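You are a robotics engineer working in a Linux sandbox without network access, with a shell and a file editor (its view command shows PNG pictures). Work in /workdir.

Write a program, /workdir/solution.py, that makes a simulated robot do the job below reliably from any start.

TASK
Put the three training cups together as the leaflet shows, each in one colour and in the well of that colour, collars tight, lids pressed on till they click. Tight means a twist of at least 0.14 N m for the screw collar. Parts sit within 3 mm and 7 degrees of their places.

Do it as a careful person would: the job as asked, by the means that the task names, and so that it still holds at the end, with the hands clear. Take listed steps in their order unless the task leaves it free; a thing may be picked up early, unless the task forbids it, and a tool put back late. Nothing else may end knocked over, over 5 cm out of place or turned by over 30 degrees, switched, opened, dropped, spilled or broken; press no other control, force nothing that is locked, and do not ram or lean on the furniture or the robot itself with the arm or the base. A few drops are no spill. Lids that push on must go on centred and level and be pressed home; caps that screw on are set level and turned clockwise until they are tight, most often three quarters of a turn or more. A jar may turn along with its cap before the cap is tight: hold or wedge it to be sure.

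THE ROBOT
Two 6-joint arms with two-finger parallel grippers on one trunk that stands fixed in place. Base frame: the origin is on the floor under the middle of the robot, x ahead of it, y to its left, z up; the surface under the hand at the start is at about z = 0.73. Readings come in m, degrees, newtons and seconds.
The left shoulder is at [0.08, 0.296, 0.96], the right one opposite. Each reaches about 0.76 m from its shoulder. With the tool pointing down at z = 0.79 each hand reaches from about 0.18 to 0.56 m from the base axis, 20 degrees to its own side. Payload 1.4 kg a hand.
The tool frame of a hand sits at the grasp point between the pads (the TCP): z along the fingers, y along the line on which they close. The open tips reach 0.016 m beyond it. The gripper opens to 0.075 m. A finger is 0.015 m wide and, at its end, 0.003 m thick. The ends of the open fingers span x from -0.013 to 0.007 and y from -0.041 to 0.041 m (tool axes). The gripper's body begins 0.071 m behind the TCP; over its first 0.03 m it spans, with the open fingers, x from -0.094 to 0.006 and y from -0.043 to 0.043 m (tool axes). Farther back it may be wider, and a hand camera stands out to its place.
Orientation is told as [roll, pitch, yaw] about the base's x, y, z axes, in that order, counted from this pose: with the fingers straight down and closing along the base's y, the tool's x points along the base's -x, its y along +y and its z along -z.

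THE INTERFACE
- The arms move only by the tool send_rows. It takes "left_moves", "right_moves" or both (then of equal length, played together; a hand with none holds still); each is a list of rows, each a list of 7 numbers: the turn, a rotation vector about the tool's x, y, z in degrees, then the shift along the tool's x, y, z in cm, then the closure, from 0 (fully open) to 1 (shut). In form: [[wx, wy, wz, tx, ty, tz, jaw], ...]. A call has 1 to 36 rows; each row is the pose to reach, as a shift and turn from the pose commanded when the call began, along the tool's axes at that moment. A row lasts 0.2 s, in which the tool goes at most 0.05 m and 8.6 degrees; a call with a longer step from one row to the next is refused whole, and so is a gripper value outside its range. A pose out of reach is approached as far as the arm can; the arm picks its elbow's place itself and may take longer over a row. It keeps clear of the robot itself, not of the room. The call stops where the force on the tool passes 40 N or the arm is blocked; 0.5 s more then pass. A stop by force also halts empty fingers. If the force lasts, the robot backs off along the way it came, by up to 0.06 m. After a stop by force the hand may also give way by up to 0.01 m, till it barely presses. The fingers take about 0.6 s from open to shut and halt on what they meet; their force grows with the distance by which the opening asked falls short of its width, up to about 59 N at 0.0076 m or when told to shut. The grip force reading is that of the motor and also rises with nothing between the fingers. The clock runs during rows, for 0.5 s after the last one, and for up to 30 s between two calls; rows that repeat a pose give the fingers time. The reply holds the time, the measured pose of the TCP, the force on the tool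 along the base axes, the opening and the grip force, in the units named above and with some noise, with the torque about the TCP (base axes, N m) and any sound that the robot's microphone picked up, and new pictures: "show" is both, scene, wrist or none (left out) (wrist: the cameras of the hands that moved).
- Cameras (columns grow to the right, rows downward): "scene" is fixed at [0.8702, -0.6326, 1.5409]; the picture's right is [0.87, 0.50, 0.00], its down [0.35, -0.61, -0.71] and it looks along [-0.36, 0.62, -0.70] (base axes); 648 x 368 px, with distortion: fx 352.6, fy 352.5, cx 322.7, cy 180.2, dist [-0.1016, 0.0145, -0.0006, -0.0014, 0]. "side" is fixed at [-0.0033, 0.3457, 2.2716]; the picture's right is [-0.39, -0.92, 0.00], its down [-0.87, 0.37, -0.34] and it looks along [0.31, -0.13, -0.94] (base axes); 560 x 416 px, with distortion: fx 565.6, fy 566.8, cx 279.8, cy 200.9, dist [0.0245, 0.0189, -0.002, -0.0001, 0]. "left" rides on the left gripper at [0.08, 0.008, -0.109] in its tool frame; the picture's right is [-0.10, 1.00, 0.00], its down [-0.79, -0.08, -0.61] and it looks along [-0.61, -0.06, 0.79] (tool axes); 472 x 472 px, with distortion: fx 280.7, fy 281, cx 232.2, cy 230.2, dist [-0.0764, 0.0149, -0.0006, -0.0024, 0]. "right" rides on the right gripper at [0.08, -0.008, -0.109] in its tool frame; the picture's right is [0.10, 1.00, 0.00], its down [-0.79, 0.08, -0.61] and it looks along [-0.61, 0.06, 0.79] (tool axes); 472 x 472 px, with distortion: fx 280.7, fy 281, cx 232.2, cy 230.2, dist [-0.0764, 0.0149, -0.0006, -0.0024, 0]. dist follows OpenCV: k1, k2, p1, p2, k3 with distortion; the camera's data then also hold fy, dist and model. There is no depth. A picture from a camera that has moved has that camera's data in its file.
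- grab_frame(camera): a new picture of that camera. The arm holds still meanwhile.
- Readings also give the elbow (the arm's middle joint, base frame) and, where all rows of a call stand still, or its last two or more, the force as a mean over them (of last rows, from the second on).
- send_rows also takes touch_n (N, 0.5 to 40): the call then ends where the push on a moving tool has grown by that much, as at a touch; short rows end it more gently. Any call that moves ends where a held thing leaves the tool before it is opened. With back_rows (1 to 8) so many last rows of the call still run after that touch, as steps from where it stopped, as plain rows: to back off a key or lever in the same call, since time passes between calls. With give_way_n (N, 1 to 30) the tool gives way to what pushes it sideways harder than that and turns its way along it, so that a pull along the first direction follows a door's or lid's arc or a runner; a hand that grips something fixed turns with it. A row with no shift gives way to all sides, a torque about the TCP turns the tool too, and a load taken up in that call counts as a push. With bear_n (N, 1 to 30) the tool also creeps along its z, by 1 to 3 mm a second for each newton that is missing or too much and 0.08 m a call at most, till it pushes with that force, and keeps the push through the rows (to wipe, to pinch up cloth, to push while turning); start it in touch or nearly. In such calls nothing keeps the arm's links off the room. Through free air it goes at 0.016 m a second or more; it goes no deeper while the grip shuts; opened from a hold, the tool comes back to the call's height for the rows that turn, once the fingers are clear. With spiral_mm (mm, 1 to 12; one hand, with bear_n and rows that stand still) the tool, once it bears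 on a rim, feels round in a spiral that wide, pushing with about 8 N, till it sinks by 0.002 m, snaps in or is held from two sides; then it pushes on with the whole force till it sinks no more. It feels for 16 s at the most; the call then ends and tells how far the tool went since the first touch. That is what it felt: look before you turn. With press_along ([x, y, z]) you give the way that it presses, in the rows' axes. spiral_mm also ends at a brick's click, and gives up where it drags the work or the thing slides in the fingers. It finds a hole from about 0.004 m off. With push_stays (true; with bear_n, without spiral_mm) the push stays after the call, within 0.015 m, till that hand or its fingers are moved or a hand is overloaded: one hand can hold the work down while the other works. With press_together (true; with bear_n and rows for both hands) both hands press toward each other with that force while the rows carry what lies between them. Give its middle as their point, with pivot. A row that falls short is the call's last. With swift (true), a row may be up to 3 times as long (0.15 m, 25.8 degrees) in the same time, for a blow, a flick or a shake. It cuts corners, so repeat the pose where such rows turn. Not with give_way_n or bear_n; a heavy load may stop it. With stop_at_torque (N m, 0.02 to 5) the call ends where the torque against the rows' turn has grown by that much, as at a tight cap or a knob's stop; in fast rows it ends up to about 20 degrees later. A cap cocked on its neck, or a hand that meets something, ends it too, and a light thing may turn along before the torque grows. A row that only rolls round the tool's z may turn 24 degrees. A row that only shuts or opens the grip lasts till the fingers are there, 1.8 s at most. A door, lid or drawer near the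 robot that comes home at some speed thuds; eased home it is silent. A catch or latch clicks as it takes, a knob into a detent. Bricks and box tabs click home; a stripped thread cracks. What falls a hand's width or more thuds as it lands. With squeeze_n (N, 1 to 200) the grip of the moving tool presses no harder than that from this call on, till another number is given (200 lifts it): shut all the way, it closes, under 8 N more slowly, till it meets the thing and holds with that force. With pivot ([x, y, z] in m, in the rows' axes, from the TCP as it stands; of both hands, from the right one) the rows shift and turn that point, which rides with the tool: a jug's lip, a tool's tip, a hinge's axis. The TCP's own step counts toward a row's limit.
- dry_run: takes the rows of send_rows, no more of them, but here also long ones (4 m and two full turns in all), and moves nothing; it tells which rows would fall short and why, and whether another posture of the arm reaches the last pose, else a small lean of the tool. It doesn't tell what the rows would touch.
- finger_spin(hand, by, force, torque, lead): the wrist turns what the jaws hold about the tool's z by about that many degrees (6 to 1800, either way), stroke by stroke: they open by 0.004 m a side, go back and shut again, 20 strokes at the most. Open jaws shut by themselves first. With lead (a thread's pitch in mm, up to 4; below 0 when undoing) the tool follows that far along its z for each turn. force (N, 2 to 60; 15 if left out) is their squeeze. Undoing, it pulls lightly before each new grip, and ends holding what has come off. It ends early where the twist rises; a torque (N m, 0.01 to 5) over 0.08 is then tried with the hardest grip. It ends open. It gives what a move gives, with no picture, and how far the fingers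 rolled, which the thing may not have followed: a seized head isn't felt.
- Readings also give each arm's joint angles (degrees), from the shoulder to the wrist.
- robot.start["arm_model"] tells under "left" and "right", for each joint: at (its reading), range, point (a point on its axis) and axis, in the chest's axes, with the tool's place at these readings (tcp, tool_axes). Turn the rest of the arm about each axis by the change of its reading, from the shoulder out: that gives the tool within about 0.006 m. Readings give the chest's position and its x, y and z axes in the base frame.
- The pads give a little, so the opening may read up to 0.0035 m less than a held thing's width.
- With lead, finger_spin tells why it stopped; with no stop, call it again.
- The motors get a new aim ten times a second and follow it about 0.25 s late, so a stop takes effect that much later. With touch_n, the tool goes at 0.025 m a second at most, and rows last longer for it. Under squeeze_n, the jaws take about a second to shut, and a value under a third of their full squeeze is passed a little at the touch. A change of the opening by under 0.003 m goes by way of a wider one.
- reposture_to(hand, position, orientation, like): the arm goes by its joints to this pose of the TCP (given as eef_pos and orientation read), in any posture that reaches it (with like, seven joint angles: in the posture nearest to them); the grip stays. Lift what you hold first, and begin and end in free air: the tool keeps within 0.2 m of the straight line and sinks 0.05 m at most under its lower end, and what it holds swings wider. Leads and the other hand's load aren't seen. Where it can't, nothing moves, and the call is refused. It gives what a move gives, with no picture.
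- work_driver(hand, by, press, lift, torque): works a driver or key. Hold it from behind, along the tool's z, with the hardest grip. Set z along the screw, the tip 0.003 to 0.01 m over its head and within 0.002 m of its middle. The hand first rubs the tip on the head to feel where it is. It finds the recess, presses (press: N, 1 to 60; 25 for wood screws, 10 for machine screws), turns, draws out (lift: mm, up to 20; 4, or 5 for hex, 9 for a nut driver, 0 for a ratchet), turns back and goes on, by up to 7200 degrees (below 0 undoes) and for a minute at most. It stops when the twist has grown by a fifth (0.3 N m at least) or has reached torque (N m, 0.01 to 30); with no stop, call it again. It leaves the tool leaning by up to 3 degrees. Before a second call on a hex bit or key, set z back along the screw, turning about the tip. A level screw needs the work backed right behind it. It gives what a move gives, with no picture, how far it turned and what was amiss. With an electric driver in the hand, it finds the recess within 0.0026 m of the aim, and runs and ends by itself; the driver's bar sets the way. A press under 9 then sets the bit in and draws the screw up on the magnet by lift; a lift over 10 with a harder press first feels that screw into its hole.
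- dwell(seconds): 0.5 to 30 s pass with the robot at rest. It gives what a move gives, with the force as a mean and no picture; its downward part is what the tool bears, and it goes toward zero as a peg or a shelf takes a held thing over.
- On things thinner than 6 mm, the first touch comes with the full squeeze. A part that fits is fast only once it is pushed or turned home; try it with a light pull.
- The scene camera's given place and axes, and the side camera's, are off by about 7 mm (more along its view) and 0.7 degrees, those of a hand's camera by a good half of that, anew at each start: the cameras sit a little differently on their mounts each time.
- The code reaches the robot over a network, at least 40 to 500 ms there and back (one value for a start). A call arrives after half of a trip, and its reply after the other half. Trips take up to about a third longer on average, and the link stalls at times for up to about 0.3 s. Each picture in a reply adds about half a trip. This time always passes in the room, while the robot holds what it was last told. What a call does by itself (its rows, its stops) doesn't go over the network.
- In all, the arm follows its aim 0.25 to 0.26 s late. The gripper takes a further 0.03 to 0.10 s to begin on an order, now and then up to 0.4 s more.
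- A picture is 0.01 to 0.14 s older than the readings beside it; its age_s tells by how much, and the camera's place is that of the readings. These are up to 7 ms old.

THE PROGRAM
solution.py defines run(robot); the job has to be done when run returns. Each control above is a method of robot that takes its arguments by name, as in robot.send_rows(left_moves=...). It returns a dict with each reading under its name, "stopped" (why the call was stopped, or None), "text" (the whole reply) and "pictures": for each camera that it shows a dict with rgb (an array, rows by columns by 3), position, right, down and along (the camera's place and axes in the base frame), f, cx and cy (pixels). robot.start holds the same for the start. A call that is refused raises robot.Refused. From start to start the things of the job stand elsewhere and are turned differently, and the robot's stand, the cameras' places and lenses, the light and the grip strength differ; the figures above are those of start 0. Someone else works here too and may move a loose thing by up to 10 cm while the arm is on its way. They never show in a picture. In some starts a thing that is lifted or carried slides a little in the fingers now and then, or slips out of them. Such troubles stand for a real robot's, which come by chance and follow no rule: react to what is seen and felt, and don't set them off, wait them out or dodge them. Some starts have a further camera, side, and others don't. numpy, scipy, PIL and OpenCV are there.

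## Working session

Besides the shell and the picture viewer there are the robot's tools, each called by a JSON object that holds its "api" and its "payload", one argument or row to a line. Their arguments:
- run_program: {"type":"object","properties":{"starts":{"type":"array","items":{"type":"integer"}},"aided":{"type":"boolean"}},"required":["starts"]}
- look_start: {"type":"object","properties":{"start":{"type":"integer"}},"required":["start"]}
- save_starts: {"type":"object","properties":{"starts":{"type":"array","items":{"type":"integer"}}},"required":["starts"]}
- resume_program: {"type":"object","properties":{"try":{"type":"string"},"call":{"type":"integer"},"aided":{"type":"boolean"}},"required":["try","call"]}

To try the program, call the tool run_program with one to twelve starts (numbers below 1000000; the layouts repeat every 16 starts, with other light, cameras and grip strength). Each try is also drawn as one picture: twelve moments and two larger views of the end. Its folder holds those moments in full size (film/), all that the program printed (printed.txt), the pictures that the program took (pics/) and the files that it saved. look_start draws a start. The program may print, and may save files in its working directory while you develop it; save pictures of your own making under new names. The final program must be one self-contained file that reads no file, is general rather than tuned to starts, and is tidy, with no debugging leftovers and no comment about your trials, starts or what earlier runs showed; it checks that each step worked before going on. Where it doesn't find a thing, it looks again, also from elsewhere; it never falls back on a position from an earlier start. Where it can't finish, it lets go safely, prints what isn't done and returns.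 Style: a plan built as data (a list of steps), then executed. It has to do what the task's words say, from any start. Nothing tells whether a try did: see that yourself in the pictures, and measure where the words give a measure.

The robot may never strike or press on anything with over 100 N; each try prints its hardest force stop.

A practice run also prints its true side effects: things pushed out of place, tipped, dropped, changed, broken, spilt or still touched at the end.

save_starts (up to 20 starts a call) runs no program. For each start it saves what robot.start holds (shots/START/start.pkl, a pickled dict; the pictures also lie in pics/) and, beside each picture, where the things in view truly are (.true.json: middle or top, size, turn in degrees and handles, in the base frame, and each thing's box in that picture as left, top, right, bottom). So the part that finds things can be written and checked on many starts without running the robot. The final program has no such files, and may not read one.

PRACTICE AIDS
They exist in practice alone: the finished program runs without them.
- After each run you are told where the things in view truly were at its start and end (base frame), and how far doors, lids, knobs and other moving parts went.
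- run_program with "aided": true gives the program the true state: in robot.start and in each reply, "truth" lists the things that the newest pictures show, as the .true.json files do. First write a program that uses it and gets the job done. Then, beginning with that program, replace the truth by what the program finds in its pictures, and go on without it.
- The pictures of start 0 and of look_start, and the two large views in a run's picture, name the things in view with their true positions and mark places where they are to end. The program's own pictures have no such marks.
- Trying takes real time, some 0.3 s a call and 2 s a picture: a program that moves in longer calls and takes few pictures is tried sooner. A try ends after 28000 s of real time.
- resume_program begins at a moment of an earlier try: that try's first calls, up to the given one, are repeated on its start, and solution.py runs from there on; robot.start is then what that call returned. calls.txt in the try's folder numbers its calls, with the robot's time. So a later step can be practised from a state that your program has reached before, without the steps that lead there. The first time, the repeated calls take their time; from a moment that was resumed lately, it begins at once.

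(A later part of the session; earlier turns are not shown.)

```bash
cd /workdir; cat src/p5_plan.py
```

```text
# ---------------------------------------------------------------- planning

FULL_OPENING = 75 * MM
MAX_STRETCH, FULL_STRETCH, MAX_LEAN = 0.509, 0.513, 78 * DEG
BASE_FRONT, BASE_TOP = 0.175, 0.89
STANDOFF, LIFT, LET_GO, ROUTE_ROOM = 0.05, 0.02, 0.012, 0.027
DRAG_PRESS, LIGHT_PRESS, FIRM_PRESS = 2, 11, 28

# Ways to put a part down between two grasps: tilt, number of directions, cost.
RESTS = {
    "cup": ((0, 1, 4), (90, 8, 5)),
    "ring": ((65, 12, 4), (0, 7, 4.5)),
    "spout": ((0, 1, 4), (20, 6, 5.5), (40, 12, 12), (115, 6, 12)),
    "collar": ((0, 1, 4), (20, 6, 5.5), (90, 8, 12)),
    "lid": ((0, 1, 4), (20, 6, 5.5), (90, 8, 12)),
}

# Where a part may be pinched: a point on a cylinder's axis, that axis, the directions round it,
# the cylinder's width, how far beyond the TCP the pads meet it, the spare opening, a cost,
# and the least angle between the fingers and the axis.
Pinch = namedtuple("Pinch", "centre axis headings width pad spare cost least_pitch", defaults=[0])
PINCHES = {
    "cup": [Pinch((0, 0, 64), UP, [0], 52, 4, 23, 0), Pinch((0, 0, 22), UP, [0], 52, 4, 23, 5)],
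    "ring": [Pinch((0, 0, 2), UP, range(0, 180, 15), 56, 6, 19, 0),
             Pinch((0, 50.3, -21.5), UP, range(0, 360, 15), 8, 8, 16, 1.5),
             Pinch((0, 47.6, -35.5), (0, 0.25, 0.97), range(0, 360, 15), 8, 8, 16, 1.5),
             Pinch((25, 0, 2), (0, 1, 0), [0, 180], 4, 6, 20, 1.5)],
    "spout": [Pinch((0, 0, 33), UP, [0], 15.5, 9, 26, 0), Pinch((0, 0, 19.5), UP, [0], 25, 11, 18, 6),
              Pinch((0, 0, 7), UP, [0], 41.5, 8, 20, 8, 105)],
    "collar": [Pinch((0, 0, 13), UP, [0], 52.5, 9, 22, 0), Pinch((0, 0, 15.5), UP, [0], 52.5, 9, 14, 0.6)],
    "lid": [Pinch((0, 0, 16), UP, [0], 50, 9, 25, 0), Pinch((0, 0, 21), UP, [0], 50, 9, 16, 0.5)],
}
# Where a fingertip hooks a part to drag it: how far beyond its axis, and how far up it.
HOOK_PLACES = {"cup": (0, 88), "ring": (0, 2), "spout": (12, 29), "collar": (2, 16), "lid": (30, 25)}
Grasp = namedtuple("Grasp", "pose swivel width opening cost blind")
Transfer = namedtuple("Transfer", "side grasp rest cost")


def finger_points(opening, spacing, margin=0.0):
    """Points on the inner and outer faces of both fingers, in the tool's frame."""
    rows, z = [], 16 * MM + margin
    while z > -0.055:
        back = np.interp(z, FINGER[[6, 5, 4], 2], FINGER[[6, 5, 4], 0]) - margin
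        thickness = np.interp(z, FINGER[:3, 2], FINGER[:3, 1])
        step = spacing * (1 if z > -0.01 else 2.5)
        for x in np.linspace(back, 6 * MM + margin, int((6 * MM - back) / step) + 2):
            rows += [(x, sign * (opening / 2 + y), z) for sign in (1, -1) for y in (0, thickness)]
        z -= step
    return np.array(rows)


@functools.cache
def hand_points(opening):
    """Points on the fingers, the gripper's body, its camera and the wrist."""
    finger_root = box_points((-0.097, opening / 2, -0.08), (0.006, opening / 2 + 0.024, -0.06), 0.025)
    return np.concatenate([finger_points(opening, 6 * MM), finger_root, finger_root * (1, -1, 1),
                           box_points((-0.094, -0.045, -0.101), (0.006, 0.045, -0.066), 0.025),
                           box_points((0.069, -0.02, -0.12), (0.091, 0.02, -0.098), 0.02),
                           along(np.array([0.01, 0, -0.11]), np.array([0.07, 0, -0.11]), 0.015),
                           *(0.035 * circle(8) + (-0.044, 0, z) for z in (-0.13, -0.17, -0.2))])


def pinch_pose(seat, heading, pitch, pad):
    return seat @ frame(hand_axes(heading, pitch)) @ shift(1.5 * MM, 0, -pad)


def at_pads(turns):
    """The turns of the tool, taken about the point where the pads meet a part."""
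    return shift(z=8 * MM) @ turns @ shift(z=-8 * MM)


@functools.cache
def symmetries(kind):
    """Turns that leave a part as it was."""
    return np.array([spin(angle * DEG) for angle in range(0, 360, 180 if kind == "ring" else 15)])


@functools.cache
def grasps(kind):
    """All ways to hold a kind of part, as one Grasp of arrays."""
    rows = []
    for pinch in PINCHES[kind]:
        seat = frame(turn((-math.atan2(pinch.axis[1], pinch.axis[2]), 0, 0)), np.array(pinch.centre) * MM)
        width, opening = pinch.width * MM, (pinch.width + pinch.spare) * MM
        nearly_shut = width + (4 if kind == "ring" else 9) * MM
        fingers = np.concatenate([finger_points(gap, 3 * MM, MM) for gap in (nearly_shut, opening)])
        for pitch in range(-175, 181, 5):
            for heading in pinch.headings:
                pose = pinch_pose(seat, heading * DEG, pitch * DEG, pinch.pad * MM)
                inside_out = pose[0, 2] > -0.2 if pinch.centre[0] else abs(pitch) > 135
                if (kind == "ring" and inside_out or abs(pitch) < pinch.least_pitch
                        or SHAPES[kind].contains(*carry(pose, fingers).T).any()):
                    continue
                hidden_by_fingers = width < 0.01 and abs(inverse(pose)[1, 3]) < 0.03
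                rows.append((pose, pinch.axis @ pose[:3, :3], width, opening,
                             pinch.cost + min(((pitch - 20) / 40) ** 2, 2), hidden_by_fingers))
    return Grasp(*map(np.array, zip(*rows)))


def failure_costs(part):
    """Extra costs, by arm, grasp and symmetry, of the holds that are like one that has failed on the part."""
    poses = part.pose @ symmetries(part.kind) @ grasps(part.kind).pose[:, None]
    costs = np.zeros((len(SIDES), *poses.shape[:2]))
    for side, hand in part.failed_holds:
        near = np.linalg.norm(poses[..., :3, 3] - hand[:3, 3], axis=-1) < 0.015
        parallel = (poses[..., :3, :3] * hand[:3, :3]).sum((-2, -1)) > 1 + 2 * math.cos(25 * DEG)
        costs[list(SIDES).index(side)] += 3 * (near & parallel)
    return costs


def wrist_is_clear(poses, q):
    """Whether the wrist's motors keep off the things on the table and off the robot's own base."""
    x, _, z = np.moveaxis(poses[..., :3, 3] - poses[..., :3, :3] @ POINTING_DOWN @ WRIST_TO_TCP, -1, 0)
    pitch = q[..., 1:4].sum(-1) - math.pi
    ahead = x + WRIST_LINK * np.sin(pitch) * np.cos(q[..., 0]) - BASE_FRONT
    above = z + WRIST_LINK * np.cos(pitch) - BASE_TOP
    off_base = np.hypot(np.maximum(ahead, 0), np.maximum(above, 0)) > 0.06
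    return off_base & (z > 0.86) & (z - 0.08 * np.sin(pitch) > 0.85)


def posture_cost(side, poses):
    """How awkward the tool poses are for the arm; infinite out of its range."""
    q, stretch = joints(side, poses)
    room = np.minimum(q - JOINT_RANGE[:, 0], JOINT_RANGE[:, 1] - q).min(-1)
    lean = np.arccos(np.clip(-poses[..., 2, 2], -1, 1))
    strains = [np.maximum(stretch - 0.47, 0) / 0.035, (q[..., 4] - math.pi / 2) / 1.2, q[..., 5] / 2.2,
               np.maximum(1 - room / (20 * DEG), 0), np.maximum(lean - 50 * DEG, 0) / (15 * DEG)]
    allowed = (stretch < MAX_STRETCH) & (room > 6 * DEG) & (lean < MAX_LEAN) & wrist_is_clear(poses, q)
    return np.where(allowed, np.square(strains).sum(0), np.inf)


class Planner:
    """Collision checks and choices of grasps, places and routes for the world as it stands."""
    FAR = 0.03

    def __init__(self, world, *ignored, foreseen=()):
        self.world = world
        solids = [(part.kind, part.pose) for part in world.loose() if part not in ignored]
        solids += [("peg", pose) for pose in world.pegs()] + world.ghosts() + list(foreseen)
        clouds = [carry(pose, SHAPES[kind].cloud) for kind, pose in solids]
        self.tree = cKDTree(np.concatenate([np.zeros((1, 3)), *clouds]), balanced_tree=False, compact_nodes=False)
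        self.boxes = [((-2, -2, 0), (2, 2, TABLE_Z)), ((-0.3, -0.47, 0), (BASE_FRONT, 0.47, BASE_TOP))]
        if world.board is not None:
            x, y = world.board[:2, 3]
            self.boxes += [((*BOARD_LOW + (x, y), 0), (*BOARD_HIGH + (x, y), BOARD_Z)),
                           ((x + 0.285, y - 0.25, 0), (2, y + 0.7, 0.81)),
                           ((0, y + 0.475, 0), (x + 0.11, 2, 0.80))]

    def gaps(self, points):
        """Distance of each point from the furniture, and from the parts."""
        fixed = np.full(points.shape[:-1], self.FAR)
        for low, high in self.boxes:
            near = points[..., 2] < high[2] + self.FAR
            outside = np.maximum(np.maximum(low - points[near], points[near] - high), 0)
            fixed[near] = np.minimum(fixed[near], np.linalg.norm(outside, axis=-1))
        return fixed, np.minimum(self.tree.query(points, distance_upper_bound=self.FAR)[0], self.FAR)

    def clearance(self, poses, points):
        return np.minimum(*self.gaps(carry(poses, points))).min(-1)

    def posture(self, side, poses):
        return posture_cost(side, self.world.nominal(side, poses))

    def hold_cost(self, side, poses, opening, rise):
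        """Cost of having the hand at each pose, coming along its fingers and leaving `rise` upward."""
        backed, lifted = poses @ shift(z=-STANDOFF), shift(z=rise) @ poses
        cost = self.posture(side, poses) + 0.2 * (self.posture(side, backed) + self.posture(side, lifted))
        points = hand_points(round(opening, 3))
        tips = np.where(points[:, 2] > 0, 6 * MM, 0)
        for stops, stride in ((poses, 23), (poses, 1), (poses @ shift(z=-STANDOFF / 2), 3), (backed, 3)):
            live = np.isfinite(cost)
            fixed, loose = self.gaps(carry(stops[live], points[::stride]))
            room = np.minimum(fixed + tips[::stride], loose + tips[::stride] / 2).min(-1)
            blocked = (np.minimum(fixed, loose).min(-1) < 1.5 * MM) | (room < 5 * MM)
            cost[live] += np.where(blocked, np.inf, (stride == 1) * 4 * np.maximum(1 - room / 0.016, 0) ** 2)
        return cost

    def grasp_costs(self, kind, pose, rise, wanted=True, letting_go=False):
        """Costs of the wanted grasps of a part at the pose, by arm, grasp and symmetry."""
        options = grasps(kind)
        openings = options.width + LET_GO if letting_go else options.opening
        costs = np.full((len(SIDES), len(openings), len(symmetries(kind))), np.inf)
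        for opening in np.unique(openings):
            some = (openings == opening) & wanted
            poses = pose @ symmetries(kind) @ options.pose[some, None]
            for table, side in zip(costs, SIDES):
                table[some] = self.hold_cost(side, poses, opening, rise) + options.cost[some, None] / 2
        return costs

    def free_spots(self, kind):
        """Level places with room for a part, the handiest first."""
        spots, radius = [], min(SHAPES[kind].radius, 0.06)
        for x in np.arange(0.27, 0.6, 0.02):
            for y in np.arange(-0.45, 0.46, 0.03):
                ground = self.world.ground(np.array([x, y, 0]), radius + 5 * MM)
                if ground and self.world.in_work_area(np.array([x, y, 0])):
                    room = min(self.tree.query((x, y, ground + 0.015))[0] - radius, 0.06)
                    if room > 0.02:
                        spots.append((abs(x - 0.36) / 0.15 + abs(y) / 0.5 - room / 0.03, np.array([x, y, ground])))
        chosen = []
        for _, spot in sorted(spots, key=lambda entry: entry[0]):
            if len(chosen) < 4 and all(np.linalg.norm(spot - other) > 0.11 for other in chosen):
                chosen.append(spot)
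        return chosen

    def rests(self, part, spot, ways=None, extra=0):
        """(pose, cost) of the ways to put a part down at a spot; a way that it was put before costs more."""
        return [(resting(part.kind, tilt * DEG, 2 * math.pi * i / count, spot[2], *spot[:2]),
                 cost + extra + 5 * part.rest_tilts.count(tilt))
                for tilt, count, cost in ways or RESTS[part.kind] for i in range(count)]

    def can_take(self, kind, pose):
        return np.isfinite(self.grasp_costs(kind, pose, LIFT).min())

    def transfer(self, part, goals, rise, direct=True):
        """The first move of the cheapest way to one of the (pose, cost) goals, by way of rests if need be."""
        kind = part.kind
        taking = self.grasp_costs(kind, part.pose, LIFT) + failure_costs(part)
        start = taking.min(2)
        usable = np.isfinite(start).any(0)
        if not usable.any():
            return None

        def tables(wanted):
            return [(pose, cost, self.grasp_costs(kind, pose, rise, wanted, True).min(2) + 7 * grasps(kind).blind)
                    for pose, cost in goals]

        def totals(places):
            costs = np.array([start + table + cost for _, cost, table in places])
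            costs[:len(goals)] += 0 if direct else np.inf
            return costs

        places = tables(usable)
        if not direct or totals(places).min() > 6:
            ends, rests = tables(True), []
            useful = usable | np.isfinite([table for _, _, table in ends]).any((0, 1))
            spots = self.free_spots(kind)
            for wanted, spot in [(useful, spot) for spot in spots] + [(True, spot) for spot in spots[:2]]:
                rests += [(pose, cost, self.grasp_costs(kind, pose, LIFT, wanted).min(2))
                          for pose, cost in self.rests(part, spot)]
                for _ in range(3):
                    onward = np.min([table + cost for _, cost, table in places[len(ends):] + ends], 0)
                    places = ends + [(pose, cost + (table + onward).min(), table) for pose, cost, table in rests]
                if totals(places).min() < (13 if wanted is useful else np.inf):
                    break
        costs = totals(places)
        if not np.isfinite(costs.min()):
            return None
        place, arm, key = np.unravel_index(costs.argmin(), costs.shape)
        grasp = Grasp(*(column[key] for column in grasps(kind)))
        grasp = grasp._replace(pose=symmetries(kind)[taking[arm, key].argmin()] @ grasp.pose)
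        return Transfer(list(SIDES)[arm], grasp, places[place][0] if place >= len(goals) else None, costs.min())

    def slanted(self, part, count=50000):
        """For a part in a tight or far place: a pinch that is askew on it, to which it turns as the fingers close."""
        options, turns = grasps(part.kind), symmetries(part.kind)
        chance = np.random.default_rng(len(part.failed_holds))
        for slant in (12, 12, 25, 25, *[35] * 8):
            keys = chance.integers(len(options.cost), size=count)
            round_axis, across, askew = chance.uniform(-DEG, DEG, (3, count, 1))
            swivels, twists = options.swivel[keys], np.tile(np.eye(4), (count, 1, 1))
            twists[:, :3, :3] = Rotation.from_rotvec(8 * round_axis * swivels + 3 * across * (0, 1, 0)
                                                     + slant * askew * cross(swivels, (0, 1, 0))).as_matrix()
            poses = turns[chance.integers(len(turns), size=count)] @ options.pose[keys] @ at_pads(twists)
            costs = np.zeros((len(SIDES), count))
            for opening in np.unique(options.opening):
                some = options.opening[keys] == opening
                costs[:, some] = [self.hold_cost(side, part.pose @ poses[some], opening, LIFT) for side in SIDES]
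            costs += slant * np.abs(askew.T) / (15 * DEG)
            for i in np.argsort(costs.min(0))[:np.isfinite(costs).any(0).sum()]:
                grasp = Grasp(*(column[keys[i]] for column in options))
                grasp = grasp._replace(pose=poses[i], swivel=swivels[i] @ twists[i, :3, :3])
                if not part.shape.contains(*carry(poses[i], finger_points(grasp.opening, 3 * MM, MM)).T).any():
                    return Transfer(list(SIDES)[costs[:, i].argmin()], grasp, None, costs[:, i].min())
        return None

    def dragging(self, part):
        """For a part too far off to be pinched: an arm, its shut fingers' pose on the part, and the way to drag it."""
        side = min(SIDES, key=lambda side: np.linalg.norm(part.middle - shoulder(side)))
        bearing = math.atan2(*(part.middle - shoulder(side))[1::-1])
        beyond, height = np.array(HOOK_PLACES[part.kind]) * MM
        body = carry(part.pose, part.shape.cloud)
        body, options = body[body[:, 2] > body[:, 2].min() + 5 * MM], []
        for swing in np.arange(-45, 46, 15) * DEG:
            outward = spin(bearing + swing)[:3, 0]
            tip = part.pose[:3, 3] + height * part.pose[:3, 2] + beyond * outward
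            poses = np.array([frame(hand_axes(bearing + swing / 2, pitch * DEG), tip) @ spin(roll * DEG)
                              for pitch in range(30, 76, 5) for roll in (-90, 0, 90)]) @ shift(z=-0.016)
            ways = np.array([shift(*-length * outward) for length in np.arange(5, 56, 5) * MM])
            free = np.cumprod(self.clearance(ways, body) > 2 * MM).sum()
            if free > 2:
                way = ways[free - 1]
                costs = sum(self.hold_cost(side, ends, 0, 0.03) for ends in (poses, shift(z=-0.01) @ way @ poses))
                options.append((costs.min() - free * math.cos(swing), poses[costs.argmin()], way[:3, 3]))
        cost, *best = min(options, key=lambda option: option[0], default=[np.inf])
        if not np.isfinite(cost):
            raise Trouble(f"there is no way to take the {part} from where it lies")
        return side, *best

    def placing(self, places, opening, rise):
        """Of the (pose, cost) places for the held part, the handiest one as it now sits in the fingers."""
        world = self.world
        poses = np.array([pose @ symmetries(world.held.kind) for pose, _ in places])
        costs = self.hold_cost(world.hold.side, poses @ inverse(world.grip), opening, rise)
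        costs += np.array([cost for _, cost in places])[:, None]
        return poses[np.unravel_index(costs.argmin(), costs.shape)] if np.isfinite(costs.min()) else None

    def stroke(self, seat, length):
        """Arm, pitch, first and last heading of the best clockwise stroke of at most `length` round an upright part."""
        headings, options = np.arange(150, -151, -10) * DEG, []
        for side in SIDES:
            for pitch in np.arange(5, 46, 5) * DEG:
                poses = np.array([pinch_pose(seat, heading, pitch, 9 * MM) for heading in headings])
                costs = self.hold_cost(side, poses, FULL_OPENING, 0)
                costs += 0.5 * self.posture(side, np.array([pressing(side, pose, FIRM_PRESS) for pose in poses]))
                for steps in range(min(length, 50) // 10, length // 10 + 1):
                    worst = np.lib.stride_tricks.sliding_window_view(costs, steps + 1).max(1)
                    first = worst.argmin()
                    options.append((worst[first] - 0.3 * steps + ((pitch - 15 * DEG) / (20 * DEG)) ** 2,
                                    side, pitch, headings[first], headings[first + steps]))
        cost, *best = min(options)
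        if not np.isfinite(cost):
            raise Trouble("neither hand can work on this cup")
        return best

    def vantage(self, side, point, distance, swing):
        """A tool pose that shows the point in the clear part of the hand's picture, or None."""
        bearing = math.atan2(*(point - shoulder(side))[1::-1]) + swing
        for away in distance + np.arange(0, 0.1, 0.03):
            for pitch in np.r_[10:56:5, 5:-26:-5] * DEG:
                camera = frame(hand_axes(bearing, pitch), point) @ shift(0.31 * away, 0, -0.95 * away)
                pose, sight = camera @ shift(-0.08, 0, 0.109), np.linspace(point, camera[:3, 3], 20)[6:]
                if (self.posture(side, pose) < 1.5 and self.clearance(pose, hand_points(FULL_OPENING)) > 0.025
                        and self.gaps(sight)[0].min() > 0.015):
                    return pose
        return None

    def route(self, side, start, goal, points):
        """Closely spaced commands from one to another, as low as keeps the tool's `points` clear."""
        def clearance(commands):
            return self.clearance(np.array([self.world.true_pose(side, pose) for pose in commands]), points)

        ends, best = np.minimum(clearance([start, goal]) - 2 * MM, ROUTE_ROOM), None
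        for level in [0, *np.arange(max(start[2, 3], goal[2, 3]) + 0.01, 1.1, 0.025)]:
            up, down = raised(side, start, level), raised(side, goal, level)
            path = np.array([start, *straight(start, up), *joint_path(side, up, down), *straight(down, goal)])
            path[1:-1] = [within_reach(side, pose) for pose in path[1:-1]]
            need = np.min([end + 0.15 * np.linalg.norm(path[:, :3, 3] - pose[:3, 3], axis=1)
                           for end, pose in zip(ends, (start, goal))], 0)
            spare = (clearance(path) - np.minimum(need, ROUTE_ROOM)).min()
            if best is None or spare > best[0] + MM:
                best = spare, path
            if spare >= 0:
                break
        return best[1]


def straight(start, goal):
    step = offset(goal, start)
    count = math.ceil(max(np.linalg.norm(step[:3]) / 0.012, np.linalg.norm(step[3:]) / (3 * DEG), 1))
    return [nudge(start, step * (i + 1) / count) for i in range(count)]


def joint_path(side, start, goal):
    first, last = joints(side, start)[0], joints(side, goal)[0]
    count = math.ceil(max(np.linalg.norm(last - first) / (2.5 * DEG), 1))
    return [chain(side, first + (last - first) * (i + 1) / count)[0] for i in range(count)]


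def pressing(side, pose, force):
    """The command that makes the soft joints press down with the force while the tool stays at the pose."""
    return chain(side, joints(side, pose)[0] - force * jacobian(side, pose)[0][2] / JOINT_STIFFNESS)[0]


def within_reach(side, pose):
    """The pose drawn in toward the shoulder and turned as far as the arm's length and joints ask."""
    inward = unit((shoulder(side) - pose[:3, 3]) * (1, 1, 0))
    for _ in range(200):
        q, stretch = joints(side, pose)
        if stretch < FULL_STRETCH:
            break
        pose = shift(*MM * inward) @ pose
    allowed = np.clip(q, JOINT_RANGE[:, 0] + 3 * DEG, JOINT_RANGE[:, 1] - 3 * DEG)
    return pose if (allowed == q).all() else chain(side, allowed)[0]


def raised(side, pose, level):
    return within_reach(side, shift(z=max(level - pose[2, 3], 0)) @ pose)
```

```bash
cd /workdir; sed -n 1,400p src/p6_exec.py
```

```text
# ---------------------------------------------------------------- one arm

MAX_ROWS = 36
DITHER = np.array([0.6, 1.4, -1.2, 1.0, 0.9, 0.8]) * DEG
USUAL_LAG = np.array([0, -0.1, -0.2, -0.2, 0, 0]) * DEG
FULL_SQUEEZE = 200


def paced(path, reach, swing):
    """Rows along a path, each at most `reach` and `swing` long, that start and end gently."""
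    steps = [offset(b, a) for a, b in zip(path, path[1:])]
    marks = np.cumsum([0] + [max(np.linalg.norm(step[:3]) / reach, np.linalg.norm(step[3:]) / swing, 1e-6)
                             for step in steps])
    counts = np.arange(math.ceil(marks[-1]) + 3) + 1
    speeds = np.minimum(np.minimum(counts, counts[::-1]), 3)
    places = np.interp(marks[-1] * np.cumsum(speeds) / speeds.sum(), marks, np.arange(len(path)))
    return [nudge(path[i], (place - i) * steps[i]) for place in places for i in [min(int(place), len(steps) - 1)]]


class Arm:
    """Moves one hand. Poses are true ones; commands are in the terms of the arm's readings."""

    def __init__(self, robot, world, side):
        self.robot, self.world, self.side = robot, world, side
        self.reply = robot.start
        self.command, self.opening = self.reading, FULL_OPENING
        self.lag, self.learning_rate = USUAL_LAG.copy(), 0.25
        self.parked = self.adrift = False

    @property
    def reading(self):
        return tool_reading(self.reply, self.side)

    @property
    def pose(self):
        return self.world.true_pose(self.side, self.reading)

    @property
    def width(self):
        return self.reply[self.side + "_gripper_width"]

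    @property
    def held(self):
        return self.world.held if self.world.held and self.world.hold.side == self.side else None

    def send(self, commands, **options):
        """Run through the commands; gives the reason if a stop ended that early."""
        self.parked = False
        while len(commands):
            rows = []
            for step in inverse(self.command) @ np.array(commands[:MAX_ROWS]):
                rotation = turn_vector(step[:3, :3]) / DEG
                if np.linalg.norm(rotation) > 150:
                    break
                rows.append([*rotation.tolist(), *(100 * step[:3, 3]).tolist(), float(1 - self.opening / FULL_OPENING)])
            self.reply = self.robot.send_rows(**{self.side + "_moves": rows}, **options)
            stop = self.reply["stopped"] or ("out of reach" in self.reply["text"] and "a pose was out of reach")
            self.command, commands = self.reading if stop else commands[len(rows) - 1], commands[len(rows):]
            self.adrift |= bool(stop)
            part = self.held
            if part and (self.width < 1.5 * MM or self.reply[self.side + "_grip_force"] < 4):
                part.pose = self.pose @ self.world.grip
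                self.world.lose(part)
                raise Trouble(f"the {part} slipped out of the fingers")
            if stop:
                return stop
        return None

    def move(self, commands):
        stop = self.send(commands)
        if stop:
            raise Trouble(f"the {self.side} arm did not get through: {stop}")

    def regain(self):
        """After a stop the command is only roughly known: set it anew, in free air."""
        if self.adrift:
            command = within_reach(self.side, self.command)
            angles = Rotation.from_matrix(command[:3, :3] @ POINTING_DOWN).as_euler("xyz", degrees=True)
            with contextlib.suppress(self.robot.Refused):
                self.reply = self.robot.reposture_to(
                    hand=self.side, position=command[:3, 3].tolist(), orientation=angles.tolist(),
                    like=list(self.reply[self.side + "_joint angles"]))
                self.command, self.adrift, self.learning_rate = command, bool(self.reply["stopped"]), 0.8

    def command_for(self, pose):
        reading = within_reach(self.side, self.world.reading_for(self.side, pose))
        return chain(self.side, joints(self.side, reading)[0] + self.lag)[0]

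    def travel(self, pose):
        """Go to the pose through free air."""
        self.regain()
        points = hand_points(round(self.width, 3))
        if self.held:
            points = np.r_[points, carry(self.world.grip, self.held.shape.cloud[::5])]
        path = Planner(self.world).route(self.side, self.command, self.command_for(pose), points)
        self.move([*paced(path, 0.025 if self.held else 0.04, 7.5 * DEG), path[-1]])
        self.regain()

    def glide(self, pose):
        self.move(paced([self.command, self.command_for(pose)], 0.012, 4 * DEG))

    def creep(self, *poses, pace=7 * MM, free=True):
        """Go slowly through the poses, shaking the joints a little so that friction does not hold them back."""
        corners = [self.command, *map(self.command_for, poses)]
        rows = [row for leg in zip(corners, corners[1:]) for row in paced(leg, pace, 2.5 * DEG)]
        path = joints(self.side, np.array(rows))[0]
        sizes = [1] * (len(path) - 2) + list(np.linspace(1, 0, 7))
        self.move([chain(self.side, path[min(i + 1, len(path) - 1)] + (-1) ** i * size * DITHER)[0]
                   for i, size in enumerate(sizes)])
        behind = path[-1] - joints(self.side, self.reading)[0]
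        if free and not self.adrift and np.abs(behind - self.lag).max() < 1.5 * DEG:
            self.lag += self.learning_rate * (behind - self.lag)
            self.learning_rate = max(0.6 * self.learning_rate, 0.25)

    def error(self, pose, point=(0, 0, 0)):
        """The step that is left to the pose, at a point of the tool."""
        return offset(pose @ shift(*point), self.pose @ shift(*point))

    def settle(self, pose, tolerance=1.5 * MM):
        """Come to rest at the pose; its height counts half."""
        for _ in range(5):
            if np.linalg.norm(self.error(pose)[:3] * (1, 1, 0.5)) < tolerance:
                return
            self.creep(pose)
        if np.linalg.norm(self.error(pose)[:3]) > 6 * MM:
            raise Trouble(f"something is in the way of the {self.side} hand")

    def view(self):
        self.send([self.command], show="wrist")
        return View(self.reply, self.side)

    def look(self):
        self.world.observe(self.view())

    def open(self, opening):
        opening = min(opening, FULL_OPENING)
        if self.held:
            self.world.held = None
        if opening != self.opening:
            self.opening = opening
            self.send([self.command] * 2)

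    def make_ready(self, opening):
        """Set the opening of the empty fingers, first lifting them clear of anything that they would sweep."""
        sweep = np.concatenate([finger_points(gap, 6 * MM) for gap in np.linspace(self.width, opening, 8)])
        lifted = np.array([shift(z=height) @ self.pose for height in np.arange(0, 0.09, 0.02)])
        first = np.argmax(np.minimum(Planner(self.world).clearance(lifted, sweep), 0.012))
        if first and opening != self.opening:
            self.travel(lifted[first])
        self.open(opening)

    def close(self, squeeze, width):
        """Grip a thing of the given width."""
        self.opening = 0.0
        self.send([self.command] * 2, squeeze_n=squeeze)
        if not -4.5 * MM < self.width - width < 3 * MM:
            raise Trouble(f"the {self.side} hand did not get the grip it meant to")

    def back_off(self):
        """Draw the fingers back along their own length."""
        self.glide(self.pose @ shift(z=-STANDOFF))

    def rise(self, height):
        self.glide(shift(z=height + 4 * MM) @ self.pose)

    def park(self):
        if not self.parked:
            sign = SIDES[self.side]
            self.travel(frame(hand_axes(sign * 45 * DEG, 10 * DEG), (0.28, sign * 0.52, 0.98)))
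            self.parked = True


# ---------------------------------------------------------------- the job

# A close fit is begun tipped, with the low side hooked on the rim first. Each row of such
# a way holds the height over the rim, the shift toward the low side, and the tilt.
INTO_WELL = ((12, -3, 12), (-1.5, -3, 12), (-2.5, 2.5, 12), (-4.5, 2, 5), (-7, 0, 0))
OVER_NECK = ((12, 3, 12), (-1.5, 3, 12), (-2.5, -2.5, 12), (-4.5, -2, 5), (-7, 0, 0))
INTO_NECK = ((12, -2, 12), (0, -2, 12), (-2, 3, 12), (-4, 5, 6), (-7, 4, 0), (-7, 0, 0))
LEVEL = ((7, 0, 0), (0, 0, 0), (-7, 0, 0))

# For each part: what it sits on, its height over the cup's bottom when set on, how deep it
# then is in or over its base, how far above that it is clear of everything on the cup, its
# way in, and how hard it is held.
Seat = namedtuple("Seat", "base height entry clear way squeeze")
SEATS = {
    "cup": Seat("holder", 0.0, 19.6 * MM, 20 * MM, INTO_WELL, 15),
    "ring": Seat("cup", 80 * MM, 18 * MM, 18 * MM, OVER_NECK, 15),
    "spout": Seat("cup", 91.8 * MM, 6 * MM, 7 * MM, INTO_NECK, 30),
    "collar": Seat("cup", 91 * MM, 7 * MM, 39 * MM, LEVEL, 15),
    "lid": Seat("collar", 109.5 * MM, 2 * MM, 21 * MM, LEVEL, 15),
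}
HOME_HEIGHTS = {"collar": 84.5 * MM, "lid": 103.5 * MM}
COLLAR_GRIP, LID_GRIP = 99.5 * MM, 124 * MM
TRIES_IN_A_ROW, TRIES_IN_ALL = 3, 9
TIGHT_TORQUE = 0.16

SURVEY = {"left": [(0.48, 0.05), (0.64, 0.12), (0.62, 0.36), (0.42, 0.44), (0.36, 0.24)],
          "right": [(0.48, 0.0), (0.66, -0.1), (0.64, -0.33), (0.5, -0.47), (0.38, -0.34), (0.36, -0.12)]}
FRINGE = [(0.25, 0.42), (0.25, 0.22), (0.25, 0.0), (0.25, -0.22), (0.25, -0.44), (0.34, -0.6), (0.56, -0.6)]


def clear_height(part):
    """How far a part has to be lifted to be clear of its seat, or of its neighbours on the table."""
    return max(SEATS[part.kind].clear + 0.01, 0.03)


def alike(a, b, distance, angle):
    step = offset(a, b)
    return np.linalg.norm(step[:3]) < distance and np.linalg.norm(step[3:]) < angle


class Job:
    def __init__(self, robot):
        self.robot, self.world = robot, World()
        self.arms = {side: Arm(robot, self.world, side) for side in SIDES}
        self.chosen = {(part.kind, part.colour): part for part in self.world.parts if part.colour != WHITE}
        self.tries = Counter()

    def arm(self, side):
        """The arm, once the other one is out of its way."""
        for other in self.arms.values():
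            if other.side != side:
                other.park()
        return self.arms[side]

    # ------------------------------------------------------------ finding things

    def face(self, side, point, distance=0.3, swing=0.0):
        """Bring the hand's camera to bear on a point; gives the arm, or None if it cannot."""
        pose = Planner(self.world).vantage(side, point, distance, swing)
        if pose is None:
            return None
        arm = self.arm(side)
        arm.travel(pose)
        if not arm.held:
            arm.open(FULL_OPENING)
        return arm

    def look_at(self, point, distance=0.3, swing=0.0):
        for side in sorted(SIDES, key=lambda side: -SIDES[side] * point[1] + 0.08 * self.arms[side].parked):
            arm = self.face(side, point, distance, -SIDES[side] * swing)
            if arm:
                return arm.look()

    def survey(self):
        """Look over the whole table, with the fingers in the pictures telling how each camera sits."""
        for side, places in SURVEY.items():
            arms = (self.face(side, np.array([*place, BOARD_Z]), 0.32) for place in places)
            views = [arm.view() for arm in arms if arm] + [View(self.robot.start, side)]
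            self.world.mounts[side] = steady_mount(views)
            for view in views:
                self.world.observe(view)
        self.search(self.world.holder)
        self.world.surveyed = True
        for part in self.world.missing():
            self.search(part, rounds=1, needed=False)

    def search(self, part, rounds=3, needed=True):
        """Look from more places until the part is found, first where it last was."""
        places = [np.array([*place, BOARD_Z]) for place in SURVEY["left"] + SURVEY["right"] + FRINGE]
        if part.last_pose is not None:
            near = np.r_[carry(part.last_pose, part.shape.centre[None])[0, :2], BOARD_Z]
            places = sorted([near, *places], key=lambda place: np.linalg.norm(place - near))
        for distance, swing in ((0.29, 25 * DEG), (0.26, -25 * DEG), (0.22, 0))[:rounds]:
            for place in places:
                if part.pose is None:
                    self.look_at(place, distance, swing)
        if part.pose is None and needed:
            raise Trouble(f"the {part} is nowhere to be seen")

    # ------------------------------------------------------------ seats

    def base(self, kind, colour):
        return self.world.holder if kind == "cup" else self.chosen[SEATS[kind].base, colour]

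    def seat(self, kind, colour):
        """Where the part rests when it is set on; a ring's handles then lie across the holder."""
        world, base = self.world, self.base(kind, colour)
        self.search(base)
        if kind == "cup":
            return world.well(colour)
        height = self.chosen["cup", colour].pose[2, 3] + SEATS[kind].height
        over = base.pose[:3, 3] + base.pose[:3, 2] * (height - base.pose[2, 3])
        holder = world.board if world.holder.pose is None else world.holder.pose
        return shift(*over) @ spin(heading_of(holder) + math.pi / 2)

    def sits(self, part, colour):
        """Whether the part is level and at its seat."""
        gap = part.pose[:3, 3] - self.seat(part.kind, colour)[:3, 3]
        play = 4 * MM if part.kind in ("spout", "lid") else 3 * MM
        return (np.linalg.norm(gap[:2]) < play and -8 * MM * (part.kind in HOME_HEIGHTS) - 2.5 * MM < gap[2] < 2.5 * MM
                and tilt_of(part.pose) < 6 * DEG)

    def skew(self, colour):
        """How far the ring's handles are turned from lying across the holder."""
        return wrapped(heading_of(self.chosen["ring", colour].pose) - heading_of(self.seat("ring", colour)), math.pi)

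    def note_fitted(self, part, colour):
        """A part that sits is level, and as near the middle of its base as its play allows."""
        seat = self.seat(part.kind, colour)
        home = part.kind in HOME_HEIGHTS
        pose = shift(*seat[:2, 3], part.pose[2, 3] if home else seat[2, 3]) @ spin(heading_of(part.pose))
        play = 1.2 * MM if part.kind == "spout" else 0.6 * MM
        doubt = spread(play, MM if home else 0.3 * MM, 0.3 * DEG, 2 * DEG)
        self.world.attach(part, self.base(part.kind, colour), pose, doubt)
        part.fitted = True

    def disturb(self, colour):
        """Work on a cup may shift it in its well, and the holder on the board."""
        world = self.world
        fitted = [part for part in world.loose() if part.fitted or part is world.holder]
        world.jostle(fitted, spread(0.5 * MM, 0, 0, 0.2 * DEG))
        world.jostle([part for (_, tint), part in self.chosen.items() if tint == colour and part in fitted],
                     spread(0.5 * MM, 0, 0.1 * DEG, 0))

    def goals(self, kind, colour):
        """(pose, cost) of the ways to set a part on; a ring may have to be turned in a second go."""
        seat = self.world.well(colour) @ shift(z=SEATS[kind].height) @ spin(math.pi / 2)
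        if kind != "ring":
            return [(seat, 0)]
        return [(seat @ spin(angle * DEG), abs(angle) / 30 if abs(angle) < 20 else 4)
                for angle in sorted(range(-90, 90, 15), key=abs)]

    # ------------------------------------------------------------ moving parts

    def pick(self, part, side, grasp):
        """Take the part, unless a close look shows it elsewhere; if it does not show at all, study it first."""
        arm, planned = self.arm(side), part.pose @ grasp.pose
        arm.make_ready(grasp.opening)
        arm.travel(planned @ shift(z=-STANDOFF))
        arm.look()
        studied, part.studied = part.studied, False
        if not (part.seen or studied):
            return self.study(part)
        if part.pose is None or not alike(part.pose @ grasp.pose, planned, 8 * MM, 10 * DEG):
            return
        hand = part.pose @ grasp.pose
        arm.creep(hand @ shift(z=-STANDOFF), hand)
        arm.settle(hand)
        arm.close(SEATS[part.kind].squeeze, grasp.width)
        slip = offset(inverse(arm.pose) @ hand, np.eye(4))
        square = frame(turn(math.asin(grasp.swivel[1]) * unit(cross((0, 1, 0), grasp.swivel))))
        grip = shift(slip[0], 0, slip[2]) @ at_pads(square) @ inverse(grasp.pose)
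        self.world.take(part, Hold(side, grip, square[:3, :3] @ grasp.swivel, grasp.width, part.pose))
        arm.rise(clear_height(part))
        arm.look()

    def line_up(self, arm, place, tolerance):
        """Bring the held part to `place()` by sight."""
        part = arm.held
        for _ in range(3):
            arm.creep(place() @ inverse(self.world.grip))
            arm.look()
            miss = np.linalg.norm(offset(place(), part.pose)[:2])
            if part.seen and miss < tolerance:
                return
        if not part.seen or miss > tolerance + 4 * MM:
            raise Trouble(f"the {part} cannot be lined up with its seat")

    def insert(self, arm, base, target):
        """Lower the held part onto `target()`, its seat on the base."""
        world, part = self.world, arm.held
        seat = SEATS[part.kind]

        def hand(place):
            return place @ inverse(world.grip)

        def above(height, ahead=0.0):
            return shift(x=ahead, z=height) @ target()

        def way(low_side, ahead=0.0):
            """The poses from just over the rim to well inside it."""
            return [nudge(above(max(seat.entry + height * MM, -MM), ahead),
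                          np.r_[aside * MM * low_side, tilt * DEG * cross(UP, low_side)])
                    for height, aside, tilt in (seat.way if low_side.any() else LEVEL)]

        def sinks(*places):
            arm.creep(*map(hand, places), pace=2.5 * MM, free=False)
            return (arm.pose @ world.grip)[2, 3] - places[-1][2, 3] < 4 * MM

        def is_seated():
            arm.look()
            gap = offset(part.pose, target())
            return np.linalg.norm(gap[:2]) < 7 * MM and gap[2] < max(seat.entry / 2, 4.5 * MM)

        low_sides = self.low_sides(arm, base, lambda low_side: hand(way(low_side)[2]))
        arm.travel(hand(shift(z=seat.clear - seat.entry + 0.014) @ way(low_sides[0])[0]))
        arm.look()
        if seat.clear > seat.entry + 0.01:
            self.line_up(arm, lambda: above(seat.clear + 7 * MM), 3 * MM)
        for ahead, low_side in zip((0, -2 * MM, 2 * MM, -3.5 * MM), low_sides * 4):
            self.line_up(arm, lambda: way(low_side, ahead)[0], 1.8 * MM)
            if sinks(*way(low_side, ahead)[1:]) and (seat.entry < 0.01 or sinks(above(-MM))) and is_seated():
                return
            arm.creep(hand(above(seat.entry + 9 * MM)))
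            world.jostle([base], spread(0.7 * MM, 0, 0, 0))
        raise Trouble(f"the {part} would not go on")
```

```bash
cd /workdir; sed -n 401,800p src/p6_exec.py
```

```text
    def low_sides(self, arm, base, hand):
        """The sides that the held part can be tipped to, the best first, given the `hand` pose for each.

        A stretched arm gives way outward when it presses down, so a shallow fit is hooked on the near side.
        """
        way, planner = SEATS[arm.held.kind].way, Planner(self.world, arm.held, base)
        near = unit((shoulder(arm.side) - base.middle) * (1, 1, 0))
        options = [(np.array([0, sign, 0]), 3) for sign in (1, -1) if way is not LEVEL]
        options += [(near, 0)] * (way is INTO_NECK)
        costs = [cost + planner.hold_cost(arm.side, hand(side)[None], arm.width, 0.01)[0] for side, cost in options]
        return [options[i][0] for i in np.argsort(costs) if np.isfinite(costs[i])] or [np.zeros(3)]

    def let_go(self, arm):
        arm.open(arm.width + LET_GO + 2 * MM)
        arm.back_off()

    def put_down(self, arm, place):
        """Put the held part on the table, to take it again with another grasp."""
        part = arm.held
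        arm.travel(shift(z=LIFT) @ place @ inverse(self.world.grip))
        arm.look()
        arm.creep(shift(z=-MM) @ place @ inverse(self.world.grip), free=False)
        pose = arm.pose @ self.world.grip
        self.let_go(arm)
        self.world.put(part, *self.world.at_rest(part.kind, pose))
        part.rest_tilts.append(round(tilt_of(place) / DEG))
        arm.look()

    def set_on(self, arm, colour, place):
        """Set the held part on its seat and look whether it sits."""
        part = arm.held
        turned = spin(heading_of(place) - heading_of(self.seat(part.kind, colour)))

        def target():
            return self.seat(part.kind, colour) @ turned

        self.insert(arm, self.base(part.kind, colour), target)
        self.let_go(arm)
        self.disturb(colour)
        self.world.attach(part, self.base(part.kind, colour), target(), spread(1.5 * MM, 1.5 * MM, 2 * DEG, 5 * DEG))
        arm.look()

    def deliver(self, arm, colour, rest):
        """Bring the held part to the rest that was planned, or else to its seat if the grasp allows that."""
        part, place = arm.held, None
        planner = Planner(self.world, part)
        if rest is not None:
            place = planner.placing([(rest, 0)], arm.width + LET_GO, LIFT)
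        elif colour is not None:
            place = planner.placing(self.goals(part.kind, colour), arm.width + LET_GO, clear_height(part))
        if place is None:
            self.put_aside(arm)
        elif rest is None:
            self.set_on(arm, colour, place)
        else:
            self.put_down(arm, place)

    def put_aside(self, arm):
        """Put the held part down anywhere: in one of its usual lies, or else as it lay before."""
        planner, part = Planner(self.world, arm.held), arm.held
        lies = [(tilt, 12, 0 if usual else 6) for tilt, _, _, usual in LIES[part.kind]]
        for spot in planner.free_spots(part.kind):
            places = planner.rests(part, spot) + planner.rests(part, spot, lies, 12)
            place = planner.placing(places, arm.width + LET_GO, LIFT)
            if place is not None:
                return self.put_down(arm, place)
        self.put_down(arm, self.world.hold.taken_from)

    def in_the_way(self, part):
        """A loose neighbour that keeps the hands from the part and can itself be taken, or None."""
        world = self.world
        for other in sorted(world.loose(), key=lambda other: np.linalg.norm(other.middle - part.middle))[1:5]:
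            if (other is not world.holder and not other.fitted
                    and Planner(world, part, other).can_take(part.kind, part.pose)
                    and Planner(world, other).can_take(other.kind, other.pose)):
                return other
        return None

    def drag(self, part):
        """Set the shut fingers on a part that cannot be pinched, and draw it to where it can."""
        side, hand, way = Planner(self.world, part).dragging(part)
        arm, planned = self.arm(side), part.middle
        arm.make_ready(0.0)
        arm.travel(shift(z=0.035) @ hand)
        arm.look()
        if part.pose is None or np.linalg.norm(part.middle - planned) > 0.02:
            return
        hand = shift(*part.middle - planned) @ hand
        arm.creep(shift(z=0.025) @ hand, hand, free=False)
        path = [arm.command_for(shift(*share * way) @ hand) for share in np.linspace(0, 1, 6)]
        arm.move(paced([arm.command, *(pressing(side, pose, DRAG_PRESS) for pose in path)], 4 * MM, 2 * DEG))
        arm.rise(0.04)
        part.pose = shift(*way) @ part.pose
        self.world.lose(part)

    def study(self, part):
        """Look at the part from close by and from both sides; if neither look shows it, search for it."""
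        self.search(part)
        self.world.jostle([part], spread(4 * MM, 2 * MM, 2 * DEG, 5 * DEG))
        shown = False
        for swing in (25 * DEG, -25 * DEG):
            self.search(part)
            self.look_at(part.middle, 0.21, swing)
            shown |= bool(part.seen)
        if not shown:
            self.world.lose(part)
        self.search(part)
        part.studied = True

    def advance(self, part, colour=None):
        """Make one move toward getting the part onto the cup of a colour, or else to a handy place."""
        def plan():
            self.search(self.world.holder)
            goals = self.goals(part.kind, YELLOW if colour is None else colour)
            return Planner(self.world, part).transfer(part, goals, clear_height(part), direct=colour is not None)

        if any(np.linalg.norm(hand[:3, 3] - part.middle) < 0.06 for _, hand in part.failed_holds):
            self.study(part)
        transfer = plan() or self.study(part) or plan()
        planner = Planner(self.world, part)
        blocker = not transfer and not planner.can_take(part.kind, part.pose) and self.in_the_way(part)
        if blocker:
            return self.advance(blocker)
        transfer = transfer or planner.slanted(part)
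        if not transfer:
            return self.drag(part)
        side, grasp, rest, _ = transfer
        hand = part.pose @ grasp.pose
        try:
            self.pick(part, side, grasp)
        except Trouble:
            part.failed_holds.append((side, hand))
            raise
        if part is self.world.held:
            self.deliver(self.arms[side], colour, rest)

    def shut_in(self, part):
        """Whether the part, as it lies or as it may tip over, is out of the hands' reach beside finished cups."""
        world, poses = self.world, [part.pose]
        gone = [other for other in world.loose() if other.kind in ASSEMBLY[:ASSEMBLY.index(part.kind)]]
        cups = [(kind, self.goals(kind, colour)[0][0]) for kind in ("cup", "ring", "lid") for colour in CUP_COLOURS]
        on_peg = any(np.linalg.norm((peg - part.pose)[:2, 3]) < 0.015 for peg in world.pegs())
        if part.kind == "ring" and tilt_of(part.pose) < 20 * DEG and not on_peg:
            feet = shift(z=part.shape.handle[-1, 1])
            poses += [part.pose @ feet @ frame(turn((0, tilt * DEG, 0))) @ inverse(feet) for tilt in (65, -65)]
        planner = Planner(world, part, *gone, foreseen=cups)
        return not all(planner.can_take(part.kind, pose) for pose in poses)

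    def empty_hands(self):
        for arm in self.arms.values():
            if arm.held:
                self.put_aside(arm)

    def choose_spout(self, colour):
        """The spout for a cup: one that is already on it, or else the nearest that is free."""
        seat = self.seat("spout", colour)[:3, 3]
        free = [part for part in self.world.parts if part.kind == "spout" and not part.fitted]
        self.chosen["spout", colour] = min(free, key=lambda part: np.inf if part.pose is None else
                                           np.linalg.norm(part.middle - seat))

    # ------------------------------------------------------------ the steps

    def make_room(self):
        """Move the parts that would be shut in to handy places while the holder is still empty."""
        for part in self.world.parts:
            for _ in range(3):
                if part.kind in ASSEMBLY[1:] and part.pose is not None and self.shut_in(part):
                    try:
                        self.advance(part)
                    except Trouble:
                        self.recover()

    def fit(self, kind, colour):
        """Get a part to its seat, and before it any part below that has come out of its own."""
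        for _ in range(8):
            for lower in ASSEMBLY[:ASSEMBLY.index(kind)]:
                if not self.chosen[lower, colour].fitted:
                    self.fit(lower, colour)
            if kind == "spout":
                self.choose_spout(colour)
            part = self.chosen[kind, colour]
            self.search(part)
            if part.seen and self.sits(part, colour) and (kind != "ring" or abs(self.skew(colour)) < 22 * DEG):
                return self.note_fitted(part, colour)
            self.advance(part, colour)
        raise Trouble(f"the {part} does not come to sit")

    def reach_round(self, part, colour, height, stroke):
        """Bring the open fingers round a part on its cup; gives the arm and its poses along a clockwise stroke."""
        def seat():
            return shift(*part.pose[:2, 3], self.chosen["cup", colour].pose[2, 3] + height)

        side, pitch, first, last = Planner(self.world, part).stroke(seat(), stroke)

        def hand(share):
            return pinch_pose(seat(), first + share * (last - first), pitch, 9 * MM)

        arm = self.arm(side)
        arm.make_ready(FULL_OPENING)
        arm.travel(hand(0) @ shift(z=-STANDOFF))
        arm.look()
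        if not (part.seen and self.sits(part, colour)):
            raise Trouble(f"the {part} no longer sits on its cup")
        arm.creep(hand(0) @ shift(z=-STANDOFF), hand(0))
        return arm, hand, first - last

    def twist(self, arm, hand, start, end, force, **options):
        """Grip, press down with the force, turn from one share of the stroke to another and let go."""
        shares = np.linspace(start, end, 41)
        arm.settle(hand(start))
        arm.close(FULL_SQUEEZE, PINCHES["collar"][0].width * MM)
        path = [pressing(arm.side, arm.command_for(hand(share)), force) for share in shares]
        arm.move(paced([arm.command, path[0]], 0.015, 7 * DEG))
        stop = arm.send(paced(path, 0.03, 7 * DEG), **options)
        if not stop:
            arm.move(paced([arm.command, arm.command_for(hand(end))], 0.015, 7 * DEG))
        arm.open(FULL_OPENING)
        return stop

    def swing(self, arm, hand, share, colour):
        """Turn the open fingers round the collar to a share of the stroke, and look."""
        arm.regain()
        shares = np.linspace(0, 1, 41)
        now = min(shares, key=lambda share: np.linalg.norm(arm.error(hand(share))[3:]))
        path = [arm.command_for(hand(between)) for between in np.linspace(now, share, 21)]
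        arm.move(paced([arm.command, *path], 0.03, 7.5 * DEG))
        arm.creep(hand(share))
        self.disturb(colour)
        self.world.jostle([self.chosen["collar", colour]], spread(0.2 * MM, MM, 0, 0))
        self.world.find_heading(self.chosen["ring", colour], arm.view())

    def lack(self, part, colour):
        """How far the part is above where it ends when screwed or pressed home."""
        return part.pose[2, 3] - self.chosen["cup", colour].pose[2, 3] - HOME_HEIGHTS[part.kind]

    def screw(self, colour):
        """Turn the collar until it is down and so tight that the cup, pressed into its well, turns along."""
        collar, ring = self.chosen["collar", colour], self.chosen["ring", colour]
        arm, hand, stroke = self.reach_round(collar, colour, COLLAR_GRIP, 120)
        force, felt = LIGHT_PRESS, False
        for count in range(math.ceil(1500 * DEG / stroke)):
            if count * stroke > 470 * DEG:
                force = FIRM_PRESS
            share = min(40 * DEG / stroke, 1) if felt else 1
            before = heading_of(ring.pose)
            stop = self.twist(arm, hand, 0, share, force, stop_at_torque=3 * TIGHT_TORQUE if felt else TIGHT_TORQUE)
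            self.swing(arm, hand, 0, colour)
            along = 12 * DEG < (before - heading_of(ring.pose)) % math.pi < share * stroke + 20 * DEG
            resisted = force == FIRM_PRESS and (along or "torque" in str(stop))
            if felt and resisted and self.lack(collar, colour) < 2 * MM:
                break
            felt = resisted
            if along or stop:
                force = FIRM_PRESS
        else:
            raise Trouble(f"the {collar} does not come tight")
        self.square_up(arm, hand, stroke, colour)

    def square_up(self, arm, hand, stroke, colour):
        """Turn the whole cup by its collar until the handles lie across the holder, and leave it."""
        side_view = max(np.linspace(0, 1, 13), key=lambda share: abs(math.sin(heading_of(hand(share)))))
        for _ in range(6):
            self.swing(arm, hand, side_view, colour)
            if abs(self.skew(colour)) < 3 * DEG:
                break
            share = np.clip(self.skew(colour) / stroke, -1, 1)
            start = np.clip(side_view, max(-share, 0), min(1 - share, 1))
            if start != side_view:
                self.swing(arm, hand, start, colour)
            self.twist(arm, hand, start, start + share, 0)
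        arm.back_off()

    def press(self, colour):
        """Press the lid down until it clicks."""
        lid = self.chosen["lid", colour]
        arm, hand, _ = self.reach_round(lid, colour, LID_GRIP, 0)
        arm.settle(hand(0))
        arm.close(40, PINCHES["lid"][0].width * MM)
        rest, clicked = arm.command, False
        for force in (15, 22, 27, 32):
            if not clicked:
                arm.send(paced([arm.command, pressing(arm.side, rest, force)], 8 * MM, 4 * DEG))
                clicked = "snap" in arm.reply["text"] or "click" in arm.reply["text"]
        arm.move(paced([arm.command, arm.reading], 0.015, 7 * DEG))
        self.let_go(arm)
        self.world.attach(lid, self.base("lid", colour), lid.pose, spread(MM, 5 * MM, 2 * DEG, DEG))
        arm.look()
        if not clicked and self.lack(lid, colour) > 2 * MM:
            raise Trouble(f"the {lid} did not click")

    def check(self, colour):
        """Look the finished cup over, and set its handles straight if they were brushed."""
        ring, collar, lid = (self.chosen[kind, colour] for kind in ("ring", "collar", "lid"))
        self.world.jostle([ring], spread(0, 0, 0, 5 * DEG))
        self.look_at(collar.middle, 0.24, 25 * DEG)
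        if abs(self.skew(colour)) > 4 * DEG:
            self.square_up(*self.reach_round(lid, colour, COLLAR_GRIP, 120), colour)
        if abs(self.skew(colour)) > 6 * DEG or not self.sits(lid, colour):
            raise Trouble(f"the {COLOUR_NAMES[colour]} cup is not as it should be")

    # ------------------------------------------------------------ going through the plan

    def recover(self):
        """Get the hands empty and clear of whatever they were at."""
        for arm in self.arms.values():
                if arm.held:
                    arm.rise(clear_height(arm.held))
                    self.put_aside(arm)
                elif not arm.parked:
                    arm.open(max(arm.opening, arm.width + LET_GO))
                    arm.back_off()

    def attempt(self, step):
        """Do a step, trying anew after a trouble; tells whether it got done."""
        for _ in range(min(TRIES_IN_A_ROW, TRIES_IN_ALL - self.tries[step])):
            self.tries[step] += 1
            try:
                self.empty_hands()
                step.action(self, *step.arguments)
                return True
            except Exception as trouble:
                print(f"{step.text}: {trouble}")
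                self.recover()
        return False

    def work_through(self, steps):
        """Do the steps in order, but none on a cup that is held up; gives those that are left."""
        left = []
        for step in steps:
            held_up = step.colour is not None and step.colour in [other.colour for other in left]
            if held_up or not self.attempt(step):
                left.append(step)
        return left

    def withdraw(self):
        for arm in self.arms.values():
            arm.park()


Step = namedtuple("Step", "text action arguments colour")


def for_each_cup(*stages):
    return [Step(text.format(COLOUR_NAMES[colour]), action, (*arguments, colour), colour)
            for colour in CUP_COLOURS for text, action, *arguments in stages]


PLAN = [
    [Step("look over the table", Job.survey, (), None), Step("make room round the holder", Job.make_room, (), None)],
    for_each_cup(("stand the {} cup in its well", Job.fit, "cup")),
    for_each_cup(("put the ring on the {} cup", Job.fit, "ring")),
    for_each_cup(("put a spout on the {} cup", Job.fit, "spout")),
    for_each_cup(("set the collar on the {} cup", Job.fit, "collar"), ("screw the {} collar tight", Job.screw)),
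    for_each_cup(("set the lid on the {} cup", Job.fit, "lid"), ("press the {} lid till it clicks", Job.press)),
    for_each_cup(("check the {} cup", Job.check)),
    [Step("take the hands away", Job.withdraw, (), None)],
]


def run(robot):
    job, undone = Job(robot), []
    for stage in PLAN:
        undone = job.work_through(undone + stage)
    for step in undone:
        print("Not done:", step.text)
```

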